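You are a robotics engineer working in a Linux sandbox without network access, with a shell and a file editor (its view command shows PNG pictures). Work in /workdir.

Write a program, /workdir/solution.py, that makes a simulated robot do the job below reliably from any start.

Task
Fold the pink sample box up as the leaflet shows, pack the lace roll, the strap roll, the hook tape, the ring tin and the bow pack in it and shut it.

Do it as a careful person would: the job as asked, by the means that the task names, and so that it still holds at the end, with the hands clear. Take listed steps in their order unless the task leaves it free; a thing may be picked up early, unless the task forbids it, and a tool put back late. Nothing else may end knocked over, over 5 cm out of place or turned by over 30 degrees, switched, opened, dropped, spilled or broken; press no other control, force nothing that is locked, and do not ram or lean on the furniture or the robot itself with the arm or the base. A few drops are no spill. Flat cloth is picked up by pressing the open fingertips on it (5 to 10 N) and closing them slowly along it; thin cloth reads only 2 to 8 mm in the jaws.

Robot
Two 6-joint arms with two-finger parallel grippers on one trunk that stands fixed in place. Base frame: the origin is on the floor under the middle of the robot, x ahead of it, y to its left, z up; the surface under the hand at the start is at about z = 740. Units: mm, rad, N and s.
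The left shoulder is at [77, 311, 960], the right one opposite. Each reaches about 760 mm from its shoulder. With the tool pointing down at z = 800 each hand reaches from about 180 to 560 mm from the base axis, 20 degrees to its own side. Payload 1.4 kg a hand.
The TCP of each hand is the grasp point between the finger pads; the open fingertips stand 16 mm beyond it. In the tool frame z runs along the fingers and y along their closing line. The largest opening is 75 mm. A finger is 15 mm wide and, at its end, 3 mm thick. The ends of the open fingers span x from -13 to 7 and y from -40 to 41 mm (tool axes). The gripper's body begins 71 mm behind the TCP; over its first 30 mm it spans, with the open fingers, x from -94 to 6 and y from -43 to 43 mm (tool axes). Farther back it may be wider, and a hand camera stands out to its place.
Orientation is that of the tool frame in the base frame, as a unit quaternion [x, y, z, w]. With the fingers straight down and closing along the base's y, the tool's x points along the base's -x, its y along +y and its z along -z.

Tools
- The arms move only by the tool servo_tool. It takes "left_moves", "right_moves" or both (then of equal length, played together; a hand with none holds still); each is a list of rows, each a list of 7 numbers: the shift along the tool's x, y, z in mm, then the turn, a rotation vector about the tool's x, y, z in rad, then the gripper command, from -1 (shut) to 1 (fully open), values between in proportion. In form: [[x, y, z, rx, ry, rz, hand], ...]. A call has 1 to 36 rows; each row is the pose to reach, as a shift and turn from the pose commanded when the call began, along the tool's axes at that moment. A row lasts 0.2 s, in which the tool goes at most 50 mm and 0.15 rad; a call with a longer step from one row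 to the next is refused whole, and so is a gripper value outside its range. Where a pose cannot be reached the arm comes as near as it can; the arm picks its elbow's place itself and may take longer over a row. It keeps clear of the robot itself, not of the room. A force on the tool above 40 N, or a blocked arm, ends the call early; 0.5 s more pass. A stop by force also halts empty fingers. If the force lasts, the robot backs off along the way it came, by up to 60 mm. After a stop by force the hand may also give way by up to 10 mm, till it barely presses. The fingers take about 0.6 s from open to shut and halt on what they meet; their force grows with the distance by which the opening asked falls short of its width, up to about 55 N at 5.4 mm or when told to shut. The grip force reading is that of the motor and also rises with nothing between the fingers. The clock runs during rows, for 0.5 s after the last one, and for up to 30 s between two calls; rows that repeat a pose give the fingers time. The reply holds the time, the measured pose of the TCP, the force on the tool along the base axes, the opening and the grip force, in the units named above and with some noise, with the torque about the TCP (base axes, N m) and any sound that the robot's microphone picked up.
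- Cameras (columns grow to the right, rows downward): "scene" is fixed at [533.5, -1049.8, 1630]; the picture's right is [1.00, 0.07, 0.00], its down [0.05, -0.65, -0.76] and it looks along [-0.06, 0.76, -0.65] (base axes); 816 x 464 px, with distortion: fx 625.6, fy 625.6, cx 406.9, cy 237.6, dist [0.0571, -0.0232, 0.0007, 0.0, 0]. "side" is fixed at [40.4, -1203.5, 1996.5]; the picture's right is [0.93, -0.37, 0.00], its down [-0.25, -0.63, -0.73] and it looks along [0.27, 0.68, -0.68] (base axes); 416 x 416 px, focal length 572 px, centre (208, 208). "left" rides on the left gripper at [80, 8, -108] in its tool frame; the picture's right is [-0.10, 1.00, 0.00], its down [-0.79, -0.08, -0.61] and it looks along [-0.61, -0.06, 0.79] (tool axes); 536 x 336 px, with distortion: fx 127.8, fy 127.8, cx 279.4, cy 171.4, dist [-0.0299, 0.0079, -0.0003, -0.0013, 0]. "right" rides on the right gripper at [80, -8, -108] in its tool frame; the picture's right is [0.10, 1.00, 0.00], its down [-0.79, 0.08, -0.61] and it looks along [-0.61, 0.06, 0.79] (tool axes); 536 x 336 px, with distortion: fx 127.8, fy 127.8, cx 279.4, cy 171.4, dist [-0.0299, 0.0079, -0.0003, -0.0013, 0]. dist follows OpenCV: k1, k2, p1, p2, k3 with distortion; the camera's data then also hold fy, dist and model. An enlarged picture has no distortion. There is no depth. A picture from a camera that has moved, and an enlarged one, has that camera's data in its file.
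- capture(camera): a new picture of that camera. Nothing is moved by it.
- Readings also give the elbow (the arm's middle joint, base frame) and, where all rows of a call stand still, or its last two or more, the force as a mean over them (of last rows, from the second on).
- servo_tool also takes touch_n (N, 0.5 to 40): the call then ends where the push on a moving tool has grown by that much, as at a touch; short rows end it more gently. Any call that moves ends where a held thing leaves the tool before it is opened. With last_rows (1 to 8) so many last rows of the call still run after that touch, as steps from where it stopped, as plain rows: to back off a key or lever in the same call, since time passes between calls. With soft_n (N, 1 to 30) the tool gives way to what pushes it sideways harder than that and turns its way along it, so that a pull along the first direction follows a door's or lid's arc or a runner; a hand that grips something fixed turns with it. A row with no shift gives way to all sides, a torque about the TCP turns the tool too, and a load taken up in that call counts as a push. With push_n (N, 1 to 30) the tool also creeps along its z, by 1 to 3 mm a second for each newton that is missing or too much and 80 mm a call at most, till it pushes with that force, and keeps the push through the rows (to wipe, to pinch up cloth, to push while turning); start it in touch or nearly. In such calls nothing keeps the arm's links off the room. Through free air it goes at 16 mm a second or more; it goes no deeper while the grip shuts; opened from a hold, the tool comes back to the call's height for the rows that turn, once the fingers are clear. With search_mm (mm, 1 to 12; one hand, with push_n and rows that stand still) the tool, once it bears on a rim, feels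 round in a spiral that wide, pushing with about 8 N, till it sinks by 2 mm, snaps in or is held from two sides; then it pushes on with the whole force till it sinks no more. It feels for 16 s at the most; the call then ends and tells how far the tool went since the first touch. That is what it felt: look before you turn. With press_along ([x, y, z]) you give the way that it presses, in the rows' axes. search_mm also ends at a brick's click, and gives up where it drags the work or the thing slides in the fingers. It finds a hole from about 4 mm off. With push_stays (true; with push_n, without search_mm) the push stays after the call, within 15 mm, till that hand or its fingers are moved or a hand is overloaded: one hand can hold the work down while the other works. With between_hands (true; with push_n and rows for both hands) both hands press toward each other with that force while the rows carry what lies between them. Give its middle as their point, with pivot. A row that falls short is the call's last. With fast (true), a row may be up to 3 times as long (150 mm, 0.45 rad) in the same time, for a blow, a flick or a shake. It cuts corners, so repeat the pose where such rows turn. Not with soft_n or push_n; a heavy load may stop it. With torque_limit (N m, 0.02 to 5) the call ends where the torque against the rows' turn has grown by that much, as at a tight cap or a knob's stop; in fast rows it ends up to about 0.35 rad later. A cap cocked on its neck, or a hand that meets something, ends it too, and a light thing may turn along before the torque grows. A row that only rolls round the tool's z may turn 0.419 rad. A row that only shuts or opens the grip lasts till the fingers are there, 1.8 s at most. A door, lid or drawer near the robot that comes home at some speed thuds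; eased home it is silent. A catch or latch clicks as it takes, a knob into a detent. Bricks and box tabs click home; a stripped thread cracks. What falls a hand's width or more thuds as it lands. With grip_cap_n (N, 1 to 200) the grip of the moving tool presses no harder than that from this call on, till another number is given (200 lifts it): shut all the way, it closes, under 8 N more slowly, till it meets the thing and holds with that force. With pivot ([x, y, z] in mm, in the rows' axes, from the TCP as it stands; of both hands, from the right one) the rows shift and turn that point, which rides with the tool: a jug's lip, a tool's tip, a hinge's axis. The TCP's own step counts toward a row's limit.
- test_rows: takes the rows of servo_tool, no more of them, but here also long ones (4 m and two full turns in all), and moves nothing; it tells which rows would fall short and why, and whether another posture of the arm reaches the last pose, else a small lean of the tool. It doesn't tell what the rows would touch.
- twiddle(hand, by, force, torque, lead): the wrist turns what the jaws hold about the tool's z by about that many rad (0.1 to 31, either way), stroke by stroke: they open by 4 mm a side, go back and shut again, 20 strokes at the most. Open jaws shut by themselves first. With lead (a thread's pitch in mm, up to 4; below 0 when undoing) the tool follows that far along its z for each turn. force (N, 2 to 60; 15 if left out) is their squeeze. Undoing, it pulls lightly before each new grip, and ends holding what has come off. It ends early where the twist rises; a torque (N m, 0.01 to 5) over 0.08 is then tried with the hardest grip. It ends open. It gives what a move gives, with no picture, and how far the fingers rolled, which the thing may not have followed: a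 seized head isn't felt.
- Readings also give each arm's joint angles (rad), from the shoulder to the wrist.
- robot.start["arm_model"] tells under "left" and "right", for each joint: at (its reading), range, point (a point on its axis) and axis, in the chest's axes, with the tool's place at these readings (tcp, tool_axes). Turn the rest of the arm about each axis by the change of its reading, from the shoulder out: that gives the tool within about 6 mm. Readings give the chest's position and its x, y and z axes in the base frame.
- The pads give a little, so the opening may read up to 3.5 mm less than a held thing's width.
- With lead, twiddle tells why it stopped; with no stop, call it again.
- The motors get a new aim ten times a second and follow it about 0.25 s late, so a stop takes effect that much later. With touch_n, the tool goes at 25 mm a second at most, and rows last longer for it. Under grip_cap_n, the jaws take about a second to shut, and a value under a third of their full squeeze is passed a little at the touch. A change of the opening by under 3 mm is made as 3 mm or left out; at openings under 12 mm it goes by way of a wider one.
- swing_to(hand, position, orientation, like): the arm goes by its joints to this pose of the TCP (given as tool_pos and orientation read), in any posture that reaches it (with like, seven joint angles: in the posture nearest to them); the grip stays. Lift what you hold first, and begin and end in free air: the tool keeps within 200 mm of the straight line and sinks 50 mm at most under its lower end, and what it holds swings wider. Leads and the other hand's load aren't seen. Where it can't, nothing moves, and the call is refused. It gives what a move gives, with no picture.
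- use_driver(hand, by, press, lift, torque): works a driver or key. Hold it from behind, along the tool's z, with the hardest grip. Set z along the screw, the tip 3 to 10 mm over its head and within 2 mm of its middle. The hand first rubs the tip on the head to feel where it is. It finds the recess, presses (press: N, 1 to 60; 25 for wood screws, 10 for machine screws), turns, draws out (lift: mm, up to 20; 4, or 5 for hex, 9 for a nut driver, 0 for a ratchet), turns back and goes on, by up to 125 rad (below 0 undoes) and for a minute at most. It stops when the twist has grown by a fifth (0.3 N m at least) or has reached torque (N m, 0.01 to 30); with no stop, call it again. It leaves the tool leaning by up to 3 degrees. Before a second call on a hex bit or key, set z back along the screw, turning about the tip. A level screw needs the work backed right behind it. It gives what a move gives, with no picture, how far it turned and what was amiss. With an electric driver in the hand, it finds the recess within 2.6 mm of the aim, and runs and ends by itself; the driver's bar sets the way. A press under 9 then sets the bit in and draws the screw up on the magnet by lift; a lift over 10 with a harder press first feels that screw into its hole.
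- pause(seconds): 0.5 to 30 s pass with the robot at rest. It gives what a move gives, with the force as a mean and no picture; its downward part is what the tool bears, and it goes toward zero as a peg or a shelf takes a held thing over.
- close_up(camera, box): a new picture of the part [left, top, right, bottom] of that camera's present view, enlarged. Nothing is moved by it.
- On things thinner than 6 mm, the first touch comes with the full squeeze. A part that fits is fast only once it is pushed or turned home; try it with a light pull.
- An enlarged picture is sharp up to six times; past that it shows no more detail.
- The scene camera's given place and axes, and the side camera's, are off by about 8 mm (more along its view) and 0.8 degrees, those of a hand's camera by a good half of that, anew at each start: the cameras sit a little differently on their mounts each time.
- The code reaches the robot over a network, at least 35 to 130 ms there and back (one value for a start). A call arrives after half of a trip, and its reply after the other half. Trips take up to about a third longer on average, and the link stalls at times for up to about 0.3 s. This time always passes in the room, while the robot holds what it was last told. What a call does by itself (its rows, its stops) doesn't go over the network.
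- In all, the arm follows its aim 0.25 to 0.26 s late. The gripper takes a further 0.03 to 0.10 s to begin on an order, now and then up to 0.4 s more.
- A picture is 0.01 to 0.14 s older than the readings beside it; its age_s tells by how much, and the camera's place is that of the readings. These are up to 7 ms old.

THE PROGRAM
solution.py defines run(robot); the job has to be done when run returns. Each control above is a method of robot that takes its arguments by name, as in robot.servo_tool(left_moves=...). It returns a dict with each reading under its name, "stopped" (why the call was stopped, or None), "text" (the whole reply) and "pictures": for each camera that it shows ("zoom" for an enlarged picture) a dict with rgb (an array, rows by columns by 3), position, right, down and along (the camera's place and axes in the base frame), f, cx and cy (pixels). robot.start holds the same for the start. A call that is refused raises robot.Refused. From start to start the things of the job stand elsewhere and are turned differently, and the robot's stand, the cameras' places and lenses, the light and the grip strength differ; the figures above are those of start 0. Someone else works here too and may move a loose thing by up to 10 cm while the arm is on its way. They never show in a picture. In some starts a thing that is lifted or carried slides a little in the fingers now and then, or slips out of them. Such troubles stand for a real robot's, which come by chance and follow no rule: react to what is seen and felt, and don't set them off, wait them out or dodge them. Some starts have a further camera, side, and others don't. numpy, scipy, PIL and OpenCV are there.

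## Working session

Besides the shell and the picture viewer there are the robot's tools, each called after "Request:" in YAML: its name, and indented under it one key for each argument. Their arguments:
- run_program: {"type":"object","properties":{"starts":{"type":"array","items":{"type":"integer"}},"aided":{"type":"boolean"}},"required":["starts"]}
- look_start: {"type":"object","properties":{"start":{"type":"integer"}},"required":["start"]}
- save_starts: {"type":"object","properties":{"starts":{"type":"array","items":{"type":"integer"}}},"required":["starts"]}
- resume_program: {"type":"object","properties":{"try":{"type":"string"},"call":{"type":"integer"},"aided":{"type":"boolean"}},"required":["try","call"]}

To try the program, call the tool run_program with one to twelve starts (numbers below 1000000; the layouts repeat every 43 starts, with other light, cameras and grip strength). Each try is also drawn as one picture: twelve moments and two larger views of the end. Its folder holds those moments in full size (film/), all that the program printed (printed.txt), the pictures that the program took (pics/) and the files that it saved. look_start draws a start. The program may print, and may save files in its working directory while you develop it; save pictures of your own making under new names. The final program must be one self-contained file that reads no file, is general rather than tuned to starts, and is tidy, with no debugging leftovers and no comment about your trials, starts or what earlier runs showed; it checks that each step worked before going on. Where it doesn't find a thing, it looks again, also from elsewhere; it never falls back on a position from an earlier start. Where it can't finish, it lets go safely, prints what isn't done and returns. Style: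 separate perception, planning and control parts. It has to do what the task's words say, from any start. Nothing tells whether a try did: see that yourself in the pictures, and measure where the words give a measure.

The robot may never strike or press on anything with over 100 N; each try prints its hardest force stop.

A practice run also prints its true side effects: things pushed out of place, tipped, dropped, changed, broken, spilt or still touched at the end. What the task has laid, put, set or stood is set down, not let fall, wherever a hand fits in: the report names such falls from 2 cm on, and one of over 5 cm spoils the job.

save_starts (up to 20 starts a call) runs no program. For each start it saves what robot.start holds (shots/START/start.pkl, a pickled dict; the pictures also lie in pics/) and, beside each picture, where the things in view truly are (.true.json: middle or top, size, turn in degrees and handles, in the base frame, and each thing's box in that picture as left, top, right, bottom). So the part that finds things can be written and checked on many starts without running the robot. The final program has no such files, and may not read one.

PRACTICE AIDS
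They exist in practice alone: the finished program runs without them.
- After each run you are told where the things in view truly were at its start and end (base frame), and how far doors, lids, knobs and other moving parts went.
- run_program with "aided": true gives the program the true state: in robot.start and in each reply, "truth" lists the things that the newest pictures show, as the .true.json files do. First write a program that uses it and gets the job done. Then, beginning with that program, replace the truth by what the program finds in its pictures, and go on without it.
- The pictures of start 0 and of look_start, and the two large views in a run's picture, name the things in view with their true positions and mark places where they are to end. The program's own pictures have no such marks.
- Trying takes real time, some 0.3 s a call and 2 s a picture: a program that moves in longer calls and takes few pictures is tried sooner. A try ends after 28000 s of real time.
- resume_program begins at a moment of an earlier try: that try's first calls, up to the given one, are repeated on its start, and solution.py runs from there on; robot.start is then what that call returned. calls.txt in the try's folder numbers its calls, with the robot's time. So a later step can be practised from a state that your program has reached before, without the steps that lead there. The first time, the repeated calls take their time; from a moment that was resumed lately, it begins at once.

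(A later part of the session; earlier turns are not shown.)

Request:
run_program:
  starts: [0,8,3]
  aided: true

```text
start 0: the program ran to its end; ended at 456 s after 260 calls; force stops 0; side effects: none; picture: runs/057_start0/film.png
truly, at the start (base frame, mm): pink sample box middle [466.0, 69.0, 741.0], turned -167.0 degrees; lace roll middle [466.0, 343.0, 752.0], turned 137.0 degrees; pink sample box inside top [467.0, 67.0, 743.0], turned -167.0 degrees; strap roll middle [613.0, 293.0, 749.0], turned 169.0 degrees; hook tape middle [696.0, -281.0, 754.0], turned 41.0 degrees; ring tin middle [546.0, -323.0, 750.0], turned -33.0 degrees; bow pack middle [530.0, -407.0, 751.0], turned -65.0 degrees; pink sample box right lid wing middle [400.0, -158.0, 741.0], turned to 0.0 degrees (shut 90.0, open 0.0); pink sample box right back ear middle [368.0, -60.0, 741.0], turned to 0.0 degrees (shut 90.0, open 0.0); pink sample box lid middle [511.0, -130.0, 741.0], turned to 0.0 degrees (shut 90.0, open 0.0); pink sample box lid flap middle [532.0, -222.0, 741.0], turned to 0.0 degrees (shut 90.0, open 0.0); pink sample box back wall middle [489.0, -33.0, 741.0], turned to -0.0 degrees (shut 90.0, open 0.0); pink sample box right side middle [345.0, 41.0, 741.0], turned to 0.0 degrees (shut 90.0, open 0.0); pink sample box inner wall middle [432.0, 220.0, 741.0], turned to 0.0 degrees (shut 90.0, open 0.0); pink sample box left lid wing middle [623.0, -107.0, 741.0], turned to 0.0 degrees (shut 90.0, open 0.0); pink sample box wall top middle [438.0, 196.0, 741.0], turned to -0.0 degrees (shut 90.0, open 0.0)
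truly, at the end (base frame, mm): pink sample box middle [393.0, 71.0, 742.0], turned -142.0 degrees; lace roll middle [466.0, 343.0, 752.0], turned 137.0 degrees; pink sample box inside top [394.0, 70.0, 743.0], turned -142.0 degrees; strap roll middle [613.0, 293.0, 749.0], turned 169.0 degrees; hook tape middle [696.0, -281.0, 754.0], turned 41.0 degrees; ring tin middle [546.0, -323.0, 750.0], turned -33.0 degrees; bow pack middle [530.0, -407.0, 751.0], turned -65.0 degrees; pink sample box right back ear middle [381.0, -39.0, 765.0], turned to 88.1 degrees (shut 90.0, open 0.0); pink sample box inner wall middle [298.0, 194.0, 742.0], turned to 0.0 degrees (shut 90.0, open 0.0); pink sample box left front ear middle [401.0, 182.0, 765.0], turned to 80.8 degrees (shut 90.0, open 0.0); pink sample box wall top middle [313.0, 174.0, 742.0], turned to 0.2 degrees (shut 90.0, open 0.0); pink sample box right side middle [312.0, 8.0, 764.0], turned to 87.3 degrees (shut 90.0, open 0.0); pink sample box front wall middle [329.0, 153.0, 742.0], turned to 0.1 degrees (shut 90.0, open 0.0); pink sample box back wall middle [457.0, -11.0, 742.0], turned to -0.1 degrees (shut 90.0, open 0.0); pink sample box right lid wing middle [430.0, -162.0, 742.0], turned to 0.1 degrees (shut 90.0, open 0.0); pink sample box right front ear middle [244.0, 89.0, 764.0], turned to -8.7 degrees (shut 90.0, open 0.0)
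truly, parts that move: pink sample box right lid wing turns from 90 (shut) to 0 (open) degrees: 0 at the start, 0 to 0.1 on the way, 0.1 at the end; pink sample box right back ear turns from 90 (shut) to 0 (open) degrees: 0 at the start, -27.7 to 154.4 on the way, 88.1 at the end; pink sample box lid turns from 90 (shut) to 0 (open) degrees: 0 at the start, 0 to 0.1 on the way, 0.1 at the end; pink sample box lid flap turns from 90 (shut) to 0 (open) degrees: 0 at the start, 0 to 0 on the way, 0 at the end; pink sample box back wall turns from 90 (shut) to 0 (open) degrees: -0 at the start, -0.6 to 0.7 on the way, -0.1 at the end; pink sample box right side turns from 90 (shut) to 0 (open) degrees: 0 at the start, 0 to 147.7 on the way, 87.3 at the end; pink sample box inner wall turns from 90 (shut) to 0 (open) degrees: 0 at the start, 0 to 0 on the way, 0 at the end; pink sample box left lid wing turns from 90 (shut) to 0 (open) degrees: 0 at the start, 0 to 0 on the way, 0 at the end
Traceback (most recent call last):
  File "solution.py", line 2522, in run
    main(job); say('FINISHED')
    ~~~~^^^^^
  File "solution.py", line 2509, in main
    def main(job): job.run()
                   ~~~~~~~^^
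  File "solution.py", line 2358, in run
    self.fold_and_pack()
    ~~~~~~~~~~~~~~~~~~^^
  File "solution.py", line 2362, in fold_and_pack
    self.perform(steps())
    ~~~~~~~~~~~~^^^^^^^^^
  File "solution.py", line 2281, in perform
    step.act(*self.arrange(steps[index:], 0.5 * min(attempt, 2)))
              ~~~~~~~~~~~~^^^^^^^^^^^^^^^^^^^^^^^^^^^^^^^^^^^^^^
  File "solution.py", line 2411, in <lambda>
    old = getattr(cls, name); setattr(cls, name, lambda *a, **k: f(old, *a, **k))
                                                                 ~^^^^^^^^^^^^^^
  File "solution.py", line 2503, in _
    mark(self); return old(self, *a)
                       ~~~^^^^^^^^^^
  File "solution.py", line 2260, in arrange
    needs += [later.need(carton)] * (later.lack(carton) > 0)
             ~~~~~~~~~~~~~~~~~~~~~^~~~~~~~~~~~~~~~~~~~~~~~~~
TypeError: can't multiply sequence by non-int of type 'numpy.bool'

start 8: the program ran to its end; ended at 526 s after 374 calls; force stops 1, the hardest at 40 N; side effects: none; picture: runs/057_start8/film.png
truly, at the start (base frame, mm): pink sample box middle [437.0, 170.0, 741.0], turned 17.0 degrees; lace roll middle [688.0, 434.0, 752.0], turned 0.0 degrees; pink sample box inside top [436.0, 172.0, 743.0], turned 17.0 degrees; strap roll middle [524.0, 506.0, 749.0], turned -83.0 degrees; hook tape middle [338.0, -212.0, 754.0], turned -118.0 degrees; ring tin middle [365.0, -137.0, 750.0], turned -81.0 degrees; bow pack middle [412.0, -317.0, 751.0], turned -5.0 degrees; pink sample box left back ear middle [288.0, 232.0, 741.0], turned to 0.0 degrees (shut 90.0, open 0.0); pink sample box left side middle [318.0, 133.0, 741.0], turned to 0.0 degrees (shut 90.0, open 0.0); pink sample box back wall middle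 [406.0, 270.0, 741.0], turned to -0.0 degrees (shut 90.0, open 0.0); pink sample box left front ear middle [350.0, 31.0, 741.0], turned to -0.0 degrees (shut 90.0, open 0.0); pink sample box left lid wing middle [266.0, 333.0, 741.0], turned to 0.0 degrees (shut 90.0, open 0.0); pink sample box lid middle [376.0, 364.0, 741.0], turned to -0.0 degrees (shut 90.0, open 0.0); pink sample box front wall middle [468.0, 71.0, 741.0], turned to -0.0 degrees (shut 90.0, open 0.0); pink sample box right back ear middle [524.0, 306.0, 741.0], turned to 0.0 degrees (shut 90.0, open 0.0); pink sample box wall top middle [476.0, 46.0, 741.0], turned to -0.0 degrees (shut 90.0, open 0.0)
truly, at the end (base frame, mm): pink sample box middle [439.0, 169.0, 742.0], turned 20.0 degrees; lace roll middle [688.0, 434.0, 752.0], turned 0.0 degrees; pink sample box inside top [438.0, 171.0, 743.0], turned 20.0 degrees; strap roll middle [524.0, 506.0, 749.0], turned -83.0 degrees; hook tape middle [338.0, -212.0, 754.0], turned -118.0 degrees; ring tin middle [365.0, -137.0, 750.0], turned -81.0 degrees; bow pack middle [412.0, -317.0, 751.0], turned -5.0 degrees; pink sample box lid flap middle [338.0, 450.0, 742.0], turned to 0.0 degrees (shut 90.0, open 0.0); pink sample box lid middle [370.0, 361.0, 742.0], turned to -0.0 degrees (shut 90.0, open 0.0); pink sample box right lid wing middle [477.0, 402.0, 742.0], turned to 0.1 degrees (shut 90.0, open 0.0); pink sample box left lid wing middle [262.0, 325.0, 742.0], turned to 0.0 degrees (shut 90.0, open 0.0); pink sample box back wall middle [404.0, 267.0, 742.0], turned to 0.0 degrees (shut 90.0, open 0.0); pink sample box right back ear middle [521.0, 309.0, 742.0], turned to 0.1 degrees (shut 90.0, open 0.0); pink sample box left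 back ear middle [306.0, 232.0, 764.0], turned to -0.2 degrees (shut 90.0, open 0.0); pink sample box right side middle [556.0, 211.0, 742.0], turned to 0.1 degrees (shut 90.0, open 0.0); pink sample box left side middle [341.0, 134.0, 764.0], turned to 83.2 degrees (shut 90.0, open 0.0)
truly, parts that move: pink sample box left back ear turns from 90 (shut) to 0 (open) degrees: 0 at the start, -12.5 to 0.7 on the way, -0.2 at the end; pink sample box left side turns from 90 (shut) to 0 (open) degrees: 0 at the start, 0 to 140.4 on the way, 83.2 at the end; pink sample box back wall turns from 90 (shut) to 0 (open) degrees: -0 at the start, -0 to -0 on the way, 0 at the end; pink sample box left front ear turns from 90 (shut) to 0 (open) degrees: -0 at the start, -12.5 to 0.8 on the way, -0.2 at the end; pink sample box left lid wing turns from 90 (shut) to 0 (open) degrees: 0 at the start, 0 to 0 on the way, 0 at the end; pink sample box lid turns from 90 (shut) to 0 (open) degrees: -0 at the start, -0 to -0 on the way, -0 at the end; pink sample box front wall turns from 90 (shut) to 0 (open) degrees: -0 at the start, -0 to 0.2 on the way, 0 at the end; pink sample box right back ear turns from 90 (shut) to 0 (open) degrees: 0 at the start, 0 to 0.1 on the way, 0.1 at the end
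bending up the left side: a move ended early: stopped in row 7 (left hand): the force on the tool passed its limit at 40 N (the readings are from after the stop); the commanded pose is now the measured one; trying again
creasing the left side: a move ended early: stopped in row 10 (left hand): the held thing left the tool; the commanded pose is now the measured one; trying again
bending up the right side: a move ended early: out of reach; trying again
374/525s FAILED bending up the right side Trouble('the lace roll is not in sight')

start 3: the program ran to its end; ended at 612 s after 358 calls; force stops 0; side effects: none; picture: runs/057_start3/film.png
truly, at the start (base frame, mm): pink sample box middle [459.0, 14.0, 741.0], turned -174.0 degrees; lace roll middle [405.0, 261.0, 752.0], turned 75.0 degrees; pink sample box inside top [459.0, 12.0, 743.0], turned -174.0 degrees; strap roll middle [299.0, 207.0, 749.0], turned -148.0 degrees; hook tape middle [243.0, -223.0, 754.0], turned 6.0 degrees; ring tin middle [316.0, -343.0, 750.0], turned 70.0 degrees; bow pack middle [476.0, -453.0, 751.0], turned -45.0 degrees; pink sample box right front ear middle [325.0, 108.0, 741.0], turned to -0.0 degrees (shut 90.0, open 0.0); pink sample box right lid wing middle [366.0, -203.0, 741.0], turned to 0.0 degrees (shut 90.0, open 0.0); pink sample box right back ear middle [346.0, -101.0, 741.0], turned to 0.0 degrees (shut 90.0, open 0.0); pink sample box right side middle [336.0, 2.0, 741.0], turned to 0.0 degrees (shut 90.0, open 0.0); pink sample box front wall middle [449.0, 118.0, 741.0], turned to -0.0 degrees (shut 90.0, open 0.0); pink sample box wall top middle [447.0, 143.0, 741.0], turned to -0.0 degrees (shut 90.0, open 0.0); pink sample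 box lid middle [479.0, -189.0, 741.0], turned to 0.0 degrees (shut 90.0, open 0.0); pink sample box inner wall middle [444.0, 169.0, 741.0], turned to 0.0 degrees (shut 90.0, open 0.0); pink sample box lid flap middle [488.0, -283.0, 741.0], turned to 0.0 degrees (shut 90.0, open 0.0)
truly, at the end (base frame, mm): pink sample box middle [357.0, 78.0, 742.0], turned -160.0 degrees; lace roll middle [326.0, 414.0, 752.0], turned 94.0 degrees; pink sample box inside top [357.0, 76.0, 743.0], turned -160.0 degrees; strap roll middle [416.0, 443.0, 749.0], turned -147.0 degrees; hook tape middle [243.0, -223.0, 754.0], turned 6.0 degrees; ring tin middle [316.0, -343.0, 750.0], turned 70.0 degrees; bow pack middle [476.0, -453.0, 751.0], turned -45.0 degrees; pink sample box right back ear middle [311.0, -23.0, 766.0], turned to 88.0 degrees (shut 90.0, open 0.0); pink sample box left front ear middle [398.0, 181.0, 765.0], turned to 81.1 degrees (shut 90.0, open 0.0); pink sample box inner wall middle [304.0, 224.0, 742.0], turned to -0.1 degrees (shut 90.0, open 0.0); pink sample box wall top middle [312.0, 200.0, 742.0], turned to 0.2 degrees (shut 90.0, open 0.0); pink sample box right side middle [260.0, 43.0, 764.0], turned to 86.0 degrees (shut 90.0, open 0.0); pink sample box front wall middle [321.0, 176.0, 742.0], turned to 0.1 degrees (shut 90.0, open 0.0); pink sample box back wall middle [392.0, -20.0, 742.0], turned to -0.1 degrees (shut 90.0, open 0.0); pink sample box right lid wing middle [320.0, -155.0, 742.0], turned to 0.3 degrees (shut 90.0, open 0.0); pink sample box right front ear middle [221.0, 142.0, 764.0], turned to -5.9 degrees (shut 90.0, open 0.0)
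truly, parts that move: pink sample box right front ear turns from 90 (shut) to 0 (open) degrees: -0 at the start, -24.1 to -0 on the way, -5.9 at the end; pink sample box right lid wing turns from 90 (shut) to 0 (open) degrees: 0 at the start, 0 to 0.3 on the way, 0.3 at the end; pink sample box right back ear turns from 90 (shut) to 0 (open) degrees: 0 at the start, -24.4 to 153.9 on the way, 88 at the end; pink sample box right side turns from 90 (shut) to 0 (open) degrees: 0 at the start, 0 to 146.8 on the way, 86 at the end; pink sample box front wall turns from 90 (shut) to 0 (open) degrees: -0 at the start, -0 to 0.5 on the way, 0.1 at the end; pink sample box wall top turns from 90 (shut) to 0 (open) degrees: -0 at the start, -0 to 0.2 on the way, 0.2 at the end; pink sample box lid turns from 90 (shut) to 0 (open) degrees: 0 at the start, -0.1 to 0.8 on the way, 0.1 at the end; pink sample box inner wall turns from 90 (shut) to 0 (open) degrees: 0 at the start, -0.1 to 0 on the way, -0.1 at the end
Traceback (most recent call last):
  File "solution.py", line 2522, in run
    main(job); say('FINISHED')
    ~~~~^^^^^
  File "solution.py", line 2509, in main
    def main(job): job.run()
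                   ~~~~~~~^^
  File "solution.py", line 2358, in run
    self.fold_and_pack()
    ~~~~~~~~~~~~~~~~~~^^
  File "solution.py", line 2362, in fold_and_pack
    self.perform(steps())
    ~~~~~~~~~~~~^^^^^^^^^
  File "solution.py", line 2281, in perform
    step.act(*self.arrange(steps[index:], 0.5 * min(attempt, 2)))
              ~~~~~~~~~~~~^^^^^^^^^^^^^^^^^^^^^^^^^^^^^^^^^^^^^^
  File "solution.py", line 2411, in <lambda>
    old = getattr(cls, name); setattr(cls, name, lambda *a, **k: f(old, *a, **k))
                                                                 ~^^^^^^^^^^^^^^
  File "solution.py", line 2503, in _
    mark(self); return old(self, *a)
                       ~~~^^^^^^^^^^
  File "solution.py", line 2260, in arrange
    needs += [later.need(carton)] * (later.lack(carton) > 0)
             ~~~~~~~~~~~~~~~~~~~~~^~~~~~~~~~~~~~~~~~~~~~~~~~
TypeError: can't multiply sequence by non-int of type 'numpy.bool'
```

```bash
cd /workdir; grep -v ' blank . True\|== state' runs/057_start0/log.txt | cut -c1-170 | head -150
```

```text
19/13s  room True 316.511140663716 [-572.5  620. ] 692.511140663716 [-120  291] [[-0.01, -0.06], [-0.01, -0.08]]
26/26s  blank l False 
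67/103s  room True 314.81406091396434 [-562.5  630. ] 686.8140609139643 [-90 306] [[-0.01, -0.06], [-0.01, -0.08]]
67/103s  things lace [-2.  -0.7] 0.68; strap [-6.2 -0.5] 0.69; hook [-12.9  -0.8] 0.42; ring [ 4.  -1.9] 0.67; bow [ 2.7 -0.7] 1 0.85
67/103s >> raise_panel Straddle(l name=right side side=-1 lean=-6 along=28.0) 55 128 cost 0.4
70/113s  see l  0.97/162/0.06 (467 81 -165)  | err [ 2.2 -0.6  0.2] 0.0  0.1s
81/130s  see l  0.95/111/0.04 (466 79 -165) rs=17 | err [ 2.  -3.1  0.6] -0.1  0.2s
92/149s  see l  0.98/114/0.04 (476 81 -166) rs=33 | err [ 2.9 -2.2  0.4] 0.3  0.2s
101/167s  see l  0.98/109/0.04 (475 81 -166) rs=65 | err [ 3.  -1.3  0.1] 0.4  0.1s
101/167s   reached peak 128
103/169s >> overfold Overfold(l name=right side side=-1 lean=-8 along=56) 88 cost 0.8
105/170s  see l  1.00/140/0.03 (474 82 -166)  | err [ 2.  -0.3 -0.4] 0.5  0.1s
116/193s  see l  0.99/111/0.03 (476 82 -166) rs=81 | err [ 2.4 -0.  -0.3] 0.3  0.1s
124/212s  see l  0.89/102/0.04 (476 83 -166) rs=84 | err [ 2.  -0.3 -0.2] 0.2 rfe:+5 rbe:+5 0.1s
132/232s  see l  0.85/98/0.04 (477 83 -166) rs=87 | err [ 2.7 -0.3 -0.1] 0.1 rfe:+9 rbe:+8 0.1s
134/233s best_place from cost 14.1: (array([390.,  80.]), -140) [] 3s
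134/233s >> draw Clasp(l name=right side side=-1 lean=0 along=0) cost 0.0
136/238s  see l  0.90/110/0.08 (477 82 -165)  | err [ 2.7 -0.9  0.9] 0.8 rs:+2 rfe:+8 rbe:+8 0.2s
144/251s  see l  0.89/100/0.08 (391 80 -139) rs=90 | err [ 0.7 -1.8  0.4] 0.6 rs:+3 rfe:+8 rbe:+8 0.1s
144/251s >> raise_panel Straddle(l name=left side side=1 lean=0 along=-28.0) 55 128 cost 0.3
146/253s  see l  0.97/123/0.04 (392 81 -140)  | err [ 1.8 -0.4  0.7] 0.1 rs:+2 rfe:+7 0.0s
155/268s  see l  0.93/74/0.04 (394 83 -140)  | err [2.8 0.5 0.5] 0.4 rs:+3 rfe:+7 ls:-4 0.1s
164/282s  see l  0.94/67/0.04 (397 86 -140) ls=14 | err [2.8 0.6 0.6] 0.2 rs:+3 rfe:+7 ls:-2 0.1s
173/296s  see l  0.97/83/0.04 (394 82 -140) ls=27 | err [2.7 0.2 0.4] 0.5 rs:+3 ls:-3 0.1s
184/314s  see l  0.96/84/0.04 (395 83 -140) ls=57 | err [2.7 0.2 0.5] 0.5 rs:+4 rfe:+7 0.1s
184/314s   reached peak 128
186/316s >> overfold Overfold(l name=left side side=1 lean=0 along=-28.0) 88 cost 0.2
188/317s  see l  0.96/115/0.03 (394 82 -140) rfe=-3 | err [ 2.1 -0.7  1.2] 0.4 rs:+2 rfe:+6 0.0s
198/337s  see l  0.93/87/0.03 (395 82 -140) ls=78 | err [ 2.4 -0.7  0.7] 0.3 rs:+2 rfe:+6 0.1s
208/357s  see l  0.80/72/0.03 (393 85 -140) ls=84 | err [0.6 2.  0.2] 0.1 rfe:+6 lfe:+7 lbe:+6 0.1s
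218/377s  see l  0.82/87/0.04 (391 85 -140)  | err [-1.5  2.1  0.3] 0.2 rfe:+6 lfe:+11 lbe:+10 0.1s
220/379s >> fold_ear Roll(l name=left front ear side=1 lean=0 first=0) Hold(r lean=0 spot=(40, 160) turn=300 tilt=0) cost 0.1
223/387s  see r  0.83/101/0.03 (393 81 -139)  | err [ 0.8 -1.8  1. ] 0.8 rs:+2 rbe:+7 ls:-2 lbe:+9 0.0s
227/393s  see l  0.80/100/0.04 (393 83 -140) ls=87 | err [ 0.7 -0.   0.4] 0.1 rbe:+7 lfe:+11 0.1s
239/417s  see l  0.99/104/0.02 (393 81 -140) lfe=82 | err [ 0.4 -1.7  0.2] 0.5 rbe:+7 0.1s
239/417s >> fold_ear Roll(r name=right back ear side=-1 lean=0 first=0) Hold(l lean=0 spot=(-40, -150) turn=0 tilt=0) cost 0.5
242/422s  see l  1.00/97/0.02 (392 81 -140)  | err [ 0.  -2.4  0.5] 0.5 rs:+2 rfe:+5 lbe:+8 0.0s
246/429s  see r  0.94/104/0.04 (391 82 -139) lbe=-3 | err [-1.4 -1.   0.4] 0.7 rs:+2 rfe:+5 rbe:+6 0.0s
260/456s  see r  1.00/192/0.01 (393 81 -140) rfe=-8 rbe=89 | err [ 1.4 -0.6  0.4] 0.1  0.1s
```

```bash
cd /workdir; wc -l n/*.py; ls runs | tail -8; cat w/mk.py; cat w/practice.py
```

```text
   117 n/a_geom.py
   268 n/b_model.py
   602 n/c_see.py
   157 n/d_control.py
   365 n/e_moves.py
   272 n/e_plan.py
   351 n/f_skills.py
   247 n/g_job.py
  2379 total
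056_start14
056_start19
056_start3
056_start5
056_start8
057_start0
057_start3
057_start8
"""mk.py [final] | [extra.py] [run:call] : build solution.py"""
import sys,glob,pickle,zlib,base64
parts=''.join(open(f).read() for f in sorted(glob.glob('/workdir/n/*.py')))
if sys.argv[1:]!=['final']:
    parts+=open('/workdir/w/practice.py').read()
    for a in sys.argv[1:]:
        if ':' in a:
            r,n=map(int,a.split(':')); s=pickle.load(open(glob.glob('/workdir/runs/%03d_*/log.pkl'%r)[0],'rb'))['states'][n]
            parts+='RESUME=%r\n'%base64.b64encode(zlib.compress(pickle.dumps(s)))
        else: parts+=open(a).read()
open('/workdir/solution.py','w').write(parts)

# ---- practice scaffolding (logging only) ----
import pickle, time, base64, zlib, traceback
np.set_printoptions(precision=1, suppress=True, linewidth=200)
def short(k): return ''.join(w[0] for w in k.split()) if ' ' in k else k
ARMKEYS = 'mount offsets flex eye cast bias commanded wanted passed play load opening goal reading q width'.split()
def state_of(job):
    e = job.eyes; r = job.room
    return copy.deepcopy(dict(arms=[{**{k: getattr(a, k) for k in ARMKEYS if hasattr(a, k)}, 'aim_': vars(a.aim)} for a in job.arms],
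        cams=[{k: v for k, v in vars(e.cameras[a]).items() if k != 'arm'} for a in job.arms],
        carton=e.carton and (e.carton.place, e.carton.folds), spreads=e.spreads, outcomes=e.outcomes, clicks=job.rig.clicks,
        room={k: v for k, v in vars(r).items() if k != 'things'}, things=[(t.place, t.packed) for t in r.things], n=LOG['n'], gauge=LOG['gauge']))
def restore(job, s):
    e = job.eyes; s = copy.deepcopy(s)
    for a, d, c in zip(job.arms, s['arms'], s['cams']):
        aim = d.pop('aim_'); vars(a).update(d); a.aim = Aim(None); vars(a.aim).update(aim); vars(e.cameras[a]).update(c)
    e.carton = s['carton'] and Carton(*s['carton']); e.spreads, e.outcomes, job.rig.clicks = s['spreads'], s['outcomes'], s['clicks']
    vars(job.room).update(s['room']); LOG['gauge'] = s.get('gauge', np.eye(4))
    for t, (p, k) in zip(job.room.things, s['things']): t.place, t.packed = p, k
LOG = dict(n=0, truth={}, fresh=[], shots=[], states={}, job=None, time=0, old={}, gauge=np.eye(4))
def say(*a):
    if LOG.get('offline') or a[0] in ('FINISHED', 'FAILED'): print('%d/%ds' % (LOG['n'], LOG['time']), *a, flush=True)
    if not LOG.get('offline'): print('%d/%ds' % (LOG['n'], LOG['time']), *a, file=open('log.txt', 'a'), flush=True)
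def flush():
    if LOG.get('offline'): return
    pickle.dump(dict(shots=LOG['shots'], states=LOG['states'], kin=[vars(a.kin) for a in LOG['job'].arms]), open('log.pkl', 'wb'))
def true_carton():
    T = LOG['truth']; b = T.get('pink sample box')
    return b and Carton(LOG['gauge'] @ level(*b['centre'][:2], 740, b['yaw'] * DEG), {k: t['now'] for k, t in T.items() if 'now' in t})
def wrap(cls, name):
    def deco(f):
        old = getattr(cls, name); setattr(cls, name, lambda *a, **k: f(old, *a, **k))
    return deco
@wrap(Rig, 'call')
def _(old, self, name, **k):
    r = old(self, name, **k); LOG['n'] += 1; LOG['time'] = r.get('time_s', LOG['time'])
    if name == 'close_up':
        LOG['reply'] = r; LOG['fresh'] = [t['name'].replace('pink sample box ', '') for t in r.get('truth', [])]
        for t in r.get('truth', []): LOG['truth'][t['name'].replace('pink sample box ', '')] = t
    else:
        extra = [l for l in r['text'].split('\n') if not l.startswith(('left_', 'right_', 'time_s', 'chest', 'stops so', 'left joints', 'right joints'))]
        if extra: say('NOTE', extra)
    return r
@wrap(Eyes, 'shoot')
def _(old, self, arm, points=None, box=None):
    v = old(self, arm, points, box)
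    if not LOG.get('offline'):
        p = dict(LOG['reply']['pictures']['zoom']); p['rgb'] = cv2.imencode('.png', p['rgb'])[1]
        LOG['shots'].append(dict(n=LOG['n'], side=arm.side, picture=p, state=state_of(LOG['job']), truth=dict(LOG['truth']), fresh=LOG['fresh'], doing=LOG['job'].doing))
        v.shot = LOG['shots'][-1]
    return v
def errors(c):
    t = true_carton()
    if not t: return ''
    bad = ' '.join('%s:%+.0f' % (short(k), c.folds[k] - t.folds[k]) for k in NAMES if k in LOG['fresh'] and abs(c.folds[k] - t.folds[k]) > 1.6)
    return 'err %s %.1f %s' % (c.place[:3, 3] - t.place[:3, 3], wrapped(yaw_of(c.place) - yaw_of(t.place)) / DEG, bad)
@wrap(Eyes, 'track')
def _(old, self, view, drift):
    t0 = time.process_time(); ok = old(self, view, drift); f = self.fit; c = f.carton
    if hasattr(view, 'shot'): view.shot['drift'] = drift
    ch = ' '.join('%s=%.0f' % (short(k), v) for k, v in c.folds.items() if abs(v - LOG['old'].get(k, 0)) > 2.5)
    if ok: LOG['old'] = {k: v if abs(v - LOG['old'].get(k, 0)) > 2.5 else LOG['old'].get(k, 0) for k, v in c.folds.items()}
    say(' see', view.arm.side[0], '' if ok else 'BAD', '%.2f/%d/%.2f' % (f.share, f.support.sum(), f.stray), '(%d %d %d)' % (*c.place[:2, 3], yaw_of(c.place) / DEG), ch, '|', errors(c), '%.1fs' % (time.process_time() - t0))
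    return ok
@wrap(Eyes, 'sight_blank')
def _(old, self, view):
    ok = old(self, view)
    if hasattr(view, 'shot'): view.shot['blank'] = True
    if ok and true_carton(): LOG['gauge'] = self.carton.place @ inverse(true_carton().place) @ LOG['gauge']
    say(' blank', view.arm.side[0], ok, ('miss %.1f' % self.calibration.miss[-1], len(self.calibration.sightings), len(self.calibration.places), str(self.carton.place[:3, 3])) if ok else '')
    return ok
def thing_error(t):
    T = LOG['truth'].get(t.name)
    if t.place is None or not T: return '%s -' % t.name
    return '%s %s%s%s' % (t.name.split()[0], t.place[:2, 3] - apply(LOG['gauge'], T['centre'])[:2], '' if t.is_round else ' %.0f' % ((yaw_of(t.place) / DEG - T['yaw'] + 90) % 180 - 90), ' TILT %s' % T['tilt'] if T['tilt'] else '')
@wrap(Eyes, 'find_things')
def _(old, self, views, things):
    m = old(self, views, things); say(' things', '; '.join(thing_error(t) + ' %.2f' % t.score for t in things)); return m
@wrap(Eyes, 'find_room')
def _(old, self, views):
    ok = old(self, views); r = self.room; say(' room', ok, r.near_edge, np.array(r.ends), r.leaflet_foot, np.array(r.leaflet_span), [a.cast.round(2).tolist() for a in self.rig.arms]); return ok
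@wrap(Eyes, 'spot')
def _(old, self, view, thing, reach=None):
    s, p = old(self, view, thing, reach)
    if reach:
        t = copy.copy(thing); t.place = p; say(' spot %.2f' % s, thing_error(t), 'moved', p[:2, 3] - thing.place[:2, 3])
        if hasattr(view, 'shot'): view.shot['spot'] = thing.name, reach
    return s, p
def describe(m):
    d = {**vars(getattr(m, 'roll', m)), **vars(m)}; d = {**(vars(d['grip']) if 'grip' in d else {}), **d}
    return '%s(%s %s)' % (type(m).__name__, m.arm.side[0], ' '.join('%s=%s' % (k, d[k]) for k in ('name', 'side', 'lean', 'along', 'spot', 'turn', 'tilt', 'first', 'follow') if k in d))
for _name in 'raise_panel overfold bend_back draw drag fold_ear lock_front crease_lid stand_lid shut_lid transfer'.split():
    @wrap(Skills, _name)
    def _(old, self, *a, _name=_name):
        say('>>', _name, ' '.join(describe(m) if hasattr(m, 'arm') else str(m) for m in a), 'cost %.1f' % LOG.get('cost', -1))
        try: return old(self, *a)
        except Trouble as t:
            say('TROUBLE', t, [(a.width, a.force) for a in self.rig.arms]); raise
        finally: flush()
@wrap(Planner, 'meet')
def _(old, self, *a):
    r = old(self, *a); LOG['cost'] = r[0]; return r
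@wrap(Planner, 'grasps')
def _(old, self, *a):
    r = old(self, *a); LOG['cost'] = r[0]; return r
@wrap(Planner, 'best_place')
def _(old, self, carton, *a):
    t0 = time.process_time(); cost = LOG.get('cost', -1); p, things = old(self, carton, *a)
    say('best_place from cost %.1f:' % cost, None if p is None else 'stay' if p is carton.place else (p[:2, 3], round(yaw_of(p) / DEG)), [t.name for t in things or []], '%.0fs' % (time.process_time() - t0)); return p, things
@wrap(Planner, 'route')
def _(old, self, arm, *a):
    way, cost = old(self, arm, *a)
    if cost > 2.5: say('route', arm.side, 'cost %.1f' % cost)
    return way, cost
@wrap(Skills, 'stroke')
def _(old, self, grip, dip, peak):
    r = old(self, grip, dip, peak)
    if r: say('  reached peak %.0f' % peak)
    return r
def mark(job):
    LOG['states'][LOG['n']] = state_of(job); say('== state:', job.doing)
@wrap(Job, 'arrange')
def _(old, self, *a):
    mark(self); return old(self, *a)
@wrap(Job, 'pack')
def _(old, self, thing):
    if not thing.packed: self.doing = thing.name; mark(self)
    return old(self, thing)
RESUME = None
def main(job): job.run()
def run(robot):
    if RESUME:
        s = pickle.loads(zlib.decompress(base64.b64decode(RESUME))); LOG['n'] = s['n']
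        Camera.__init__, keep = lambda *a: None, Camera.__init__
        robot.start.setdefault('pictures', {}).update({k: robot.start['pictures'].get(k) for k in SIDES})
        job = Job(robot); Camera.__init__ = keep; restore(job, s); job.survey = lambda: None
        for a in job.arms: a.read(robot.start)
    else:
        job = Job(robot)
    LOG['job'] = job
    for t in robot.start.get('truth', []): LOG['truth'][t['name'].replace('pink sample box ', '')] = t
    try:
        main(job); say('FINISHED')
    except (Trouble, robot.Refused) as t:
        say('FAILED', job.doing, repr(t))
    except Exception:
        traceback.print_exc(file=__import__('sys').stdout)
    finally:
        mark(job); flush()
```

```bash
cd /workdir; cat n/g_job.py
```

```text
# ---------------------------------------------------------------------------
# The job
# ---------------------------------------------------------------------------

SIDES = "left", "right"


class Step:
    """A part of the folding: what it needs of the hands, what they do, and the folds that it should leave."""

    def __init__(self, what, need, act, result, lack, slack=0, bearable=2.3, on_table=False):
        self.what, self.need, self.act, self.result = what, need, act, result
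        self.lack, self.slack = lack, slack         # by how many degrees it is not done; how many will do at a pinch
        self.bearable, self.on_table = bearable, on_table


def short_of(angle, *names):
    return lambda carton: angle - sum(carton.folds[name] for name in names)


class Job:
    def __init__(self, robot):
        self.rig = Rig(robot)
        self.arms, self.eyes = self.rig.arms, Eyes(self.rig)
        self.room = self.eyes.room
        self.planner = Planner(self.room, self.arms)
        self.skills = Skills(self.rig, self.eyes, self.planner)
        self.doing = "finding the blank and the things"

    @property
    def carton(self):
        return self.eyes.carton

    # -- looking around --

    def overviews(self):
        """Ever longer lists of scans, by both hands and from more and more lookouts."""
        scans = []
        for arm in self.arms:
            self.skills.park(arm)
        for tools in zip(*map(lookouts, self.arms)):
            for arm, tool in zip(self.arms, tools):
                self.skills.go(arm, tool)
                scans.append(self.eyes.scan(arm))
            yield scans

    def survey(self):
        """Find the blank and the room, calibrate both arms on the blank, and find the things."""
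        eyes, skills = self.eyes, self.skills
        for scans in self.overviews():
            for scan in scans[-2:]:
                eyes.sight_blank(scan[0].balance())
            views = [view for scan in scans for view in scan[1:]]
            if len(scans) > 2 and self.carton and eyes.find_room(views):
                break
        else:
            raise Trouble("the blank, the table or the leaflet is not in sight")
        for arm in self.arms:
            skills.park(self.rig.other(arm))
            seen = 0
            for tool in self.planner.sighting_poses(eyes.cameras[arm], self.carton, 11):
                skills.go(arm, tool)
                seen += eyes.sight_blank(eyes.shoot(arm, edge_points(self.carton)))
            if seen < 6:
                raise Trouble("the %s hand's camera does not make out the blank" % arm.side)
        eyes.find_room(views)
        if eyes.find_things(views, self.room.things):
            self.take_stock()

    def take_stock(self):
        """Find the box and the things anew."""
        eyes, box_found = self.eyes, False
        for scans in self.overviews():
            box_found = any([eyes.track(scan[0], 9) for scan in scans[-2:]]) or box_found
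            missing = eyes.find_things([view for scan in scans for view in scan[1:]], self.room.loose_things)
            if box_found and not missing:
                return
        raise Trouble("the %s is not in sight" % (missing[0].name if box_found else "box"))

    def recover(self):
        self.skills.let_go()
        self.take_stock()

    # -- making room --

    def put_aside(self, thing, sweep):
        for _ in range(3):
            cost, pick, put = self.planner.grasps(self.carton, thing, free_spots(self.planner, thing, sweep))
            if cost >= UNFIT:
                break
            try:
                return self.skills.transfer(pick, put)
            except Trouble:
                self.recover()
        raise Trouble("the %s cannot be put aside" % thing.name)

    def standing_walls(self):
        return [name for name in ("left side", "right side", "front wall") if self.carton.folds[name] > 60]

    def move_box(self, place):
        """Draw the box to a place, in as many goes as the arms' reach asks for."""
        for _ in range(4):
            if displacement(self.carton.place, place) < 14:
                return
            plans = []
            for share in (1, 0.6, 0.3):
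                sweep = self.planner.sweep(self.carton, between(self.carton.place, place, share))[::3]
                need = Clasp.need(self.arms, self.standing_walls(), sweep) if self.standing_walls() else \
                    Need(self.carton, Hold.options(self.arms, [(0, y) for y in (0, 50, 100)], 12, places=[sweep[-1].place]))
                cost, move, _ = self.planner.meet(need)
                plans.append((cost + 3 * (1 - share), move))
            cost, move = min(plans, key=lambda plan: plan[0])
            if cost >= UNFIT:
                raise Trouble("the box cannot be moved")
            (self.skills.draw if self.standing_walls() else self.skills.drag)(move)

    def arrange(self, steps, fussy):
        """The move and the helper for the first of these steps, after moving the box and the things if need be."""
        step, planner = steps[0], self.planner
        needs = [step.need(self.carton)]
        cost, move, helper = planner.meet(needs[0])
        if cost > step.bearable - fussy or step.on_table and planner.overhang(self.carton.place) > 0:
            carton = self.carton
            for done, later in zip(steps, steps[1:]):
                carton = carton.folded(done.result)
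                needs += [later.need(carton)] * (later.lack(carton) > 0)
            place, things = planner.best_place(self.carton, needs, step.on_table, bool(self.standing_walls()))
            if place is not None:
                for thing in things:
                    self.put_aside(thing, planner.sweep(self.carton, place))
                self.move_box(place)
                cost, move, helper = planner.meet(step.need(self.carton))
        if cost >= UNFIT:
            raise Trouble("the hands cannot get at it")
        return [move] if helper is None else [move, helper]

    # -- folding --

    def perform(self, steps):
        """Do steps in their order, each until it is seen to be done."""
        for index, step in enumerate(steps):
            self.doing = step.what
            for attempt in range(6):
                if step.lack(self.carton) <= step.slack * min(1, attempt / 3):
                    break
                try:
                    step.act(*self.arrange(steps[index:], 0.5 * min(attempt, 2)))
                except Trouble as trouble:
                    print("%s: %s; trying again" % (step.what, trouble))
                    self.recover()
            if step.lack(self.carton) > step.slack:
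                raise Trouble("it does not stay as it should")

    def easiest_first(self, chains):
        """Chains of steps whose order is free, joined into one."""
        return sum(sorted(chains, key=lambda chain: self.planner.meet(chain[0].need(self.carton))[0]), [])

    def raising(self, name, enough, peak, result):
        panels = Straddle(None, name, 1, 0, 0).panels
        return Step("bending up the " + name, lambda carton: Straddle.need(self.arms, carton, name),
                    lambda grip: self.skills.raise_panel(grip, enough, peak),
                    {panel: result / len(panels) for panel in panels}, short_of(enough, *panels), 3)

    def standing(self, name, wanted):
        return [self.raising(name, 55, 128, 70),
                Step("creasing the " + name, lambda carton: Overfold.need(self.arms, carton, name),
                     lambda grip: self.skills.overfold(grip, wanted), {name: wanted}, short_of(wanted - 3, name), 4)]

    def side_steps(self):
        return self.easiest_first([self.standing(side + " side", 88) for side in SIDES])

    def front_steps(self):
        ears = [[Step("folding in the " + name, functools.partial(Roll.need, self.arms, name=name), self.skills.fold_ear,
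                      {name: 88}, short_of(enough, name), 6)]
                for end, enough in (("front", 76), ("back", 84)) for name in ("left %s ear" % end, "right %s ear" % end)]
        front = "front wall", "wall top", "inner wall"
        return self.easiest_first(ears) + [
            self.raising("wall top", 20, 100, 25),
            Step("locking the front wall", functools.partial(RollOver.need, self.arms), self.skills.lock_front,
                 dict.fromkeys(front, 90), short_of(255, *front), bearable=2.8)]

    def wing_steps(self):
        flap = "lid flap"
        return self.easiest_first([self.standing(side + " lid wing", 89) for side in SIDES]) + [
            self.raising(flap, 56, peak_for(58), 60),
            Step("easing the lid flap", lambda carton: Clasp.need(self.arms, [flap], [carton, carton.folded({flap: 26})]),
                 self.skills.bend_back, {}, lambda carton: carton.folds[flap] - 67, 8, bearable=4)]

    def lid_steps(self):
        lid = "back wall", "lid"
        return [Step("lifting the lid", functools.partial(WingLift.need, self.arms), self.skills.crease_lid,
                     {"back wall": 15, "lid": 3}, short_of(12, *lid), 3, on_table=True),
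                Step("standing the back wall up", functools.partial(LidPush.need, self.arms, shutting=False), self.skills.stand_lid,
                     {"back wall": 45, "lid": 7}, short_of(36, "back wall"), 8, on_table=True),
                Step("packing", None, None, {}, lambda carton: 0),
                Step("shutting the lid", functools.partial(LidPush.need, self.arms, shutting=True), self.skills.shut_lid,
                     {"back wall": 90, "lid": 90}, short_of(175, *lid), 3, on_table=True)]

    # -- packing --

    def pack(self, thing):
        self.doing = "packing the " + thing.name
        for attempt in range(7):
            if thing.packed:
                return
            try:
                for anywhere in (False, True):
                    cost, pick, put = self.planner.grasps(self.carton, thing, slots(self.carton, thing, self.room.things, anywhere))
                    if cost < 4:
                        break
                if cost >= (4 if attempt < 2 else UNFIT):
                    self.put_aside(thing, [self.carton] * 2)
                else:
                    self.skills.transfer(pick, put)
                    thing.packed = lies_inside(self.carton, thing)
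            except Trouble as trouble:
                print("%s: %s; trying again" % (self.doing, trouble))
                self.recover()
        if not thing.packed:
            raise Trouble("it does not get into the box")

    def run(self):
        self.survey()
        self.fold_and_pack()

    def fold_and_pack(self):
        for steps in (self.side_steps, self.front_steps, self.wing_steps):
            self.perform(steps())
        lift, stand, _, shut = self.lid_steps()
        self.perform([lift, stand])
        for thing in self.room.things:
            self.pack(thing)
        self.perform([shut])
        for arm in self.arms:
            self.skills.park(arm)


def run(robot):
    job = Job(robot)
    try:
        job.run()
        print("The box is folded, packed and shut.")
    except (Trouble, robot.Refused) as trouble:
        job.skills.let_go()
        print("Not done: %s and what comes after it (%s)." % (job.doing, trouble))
```

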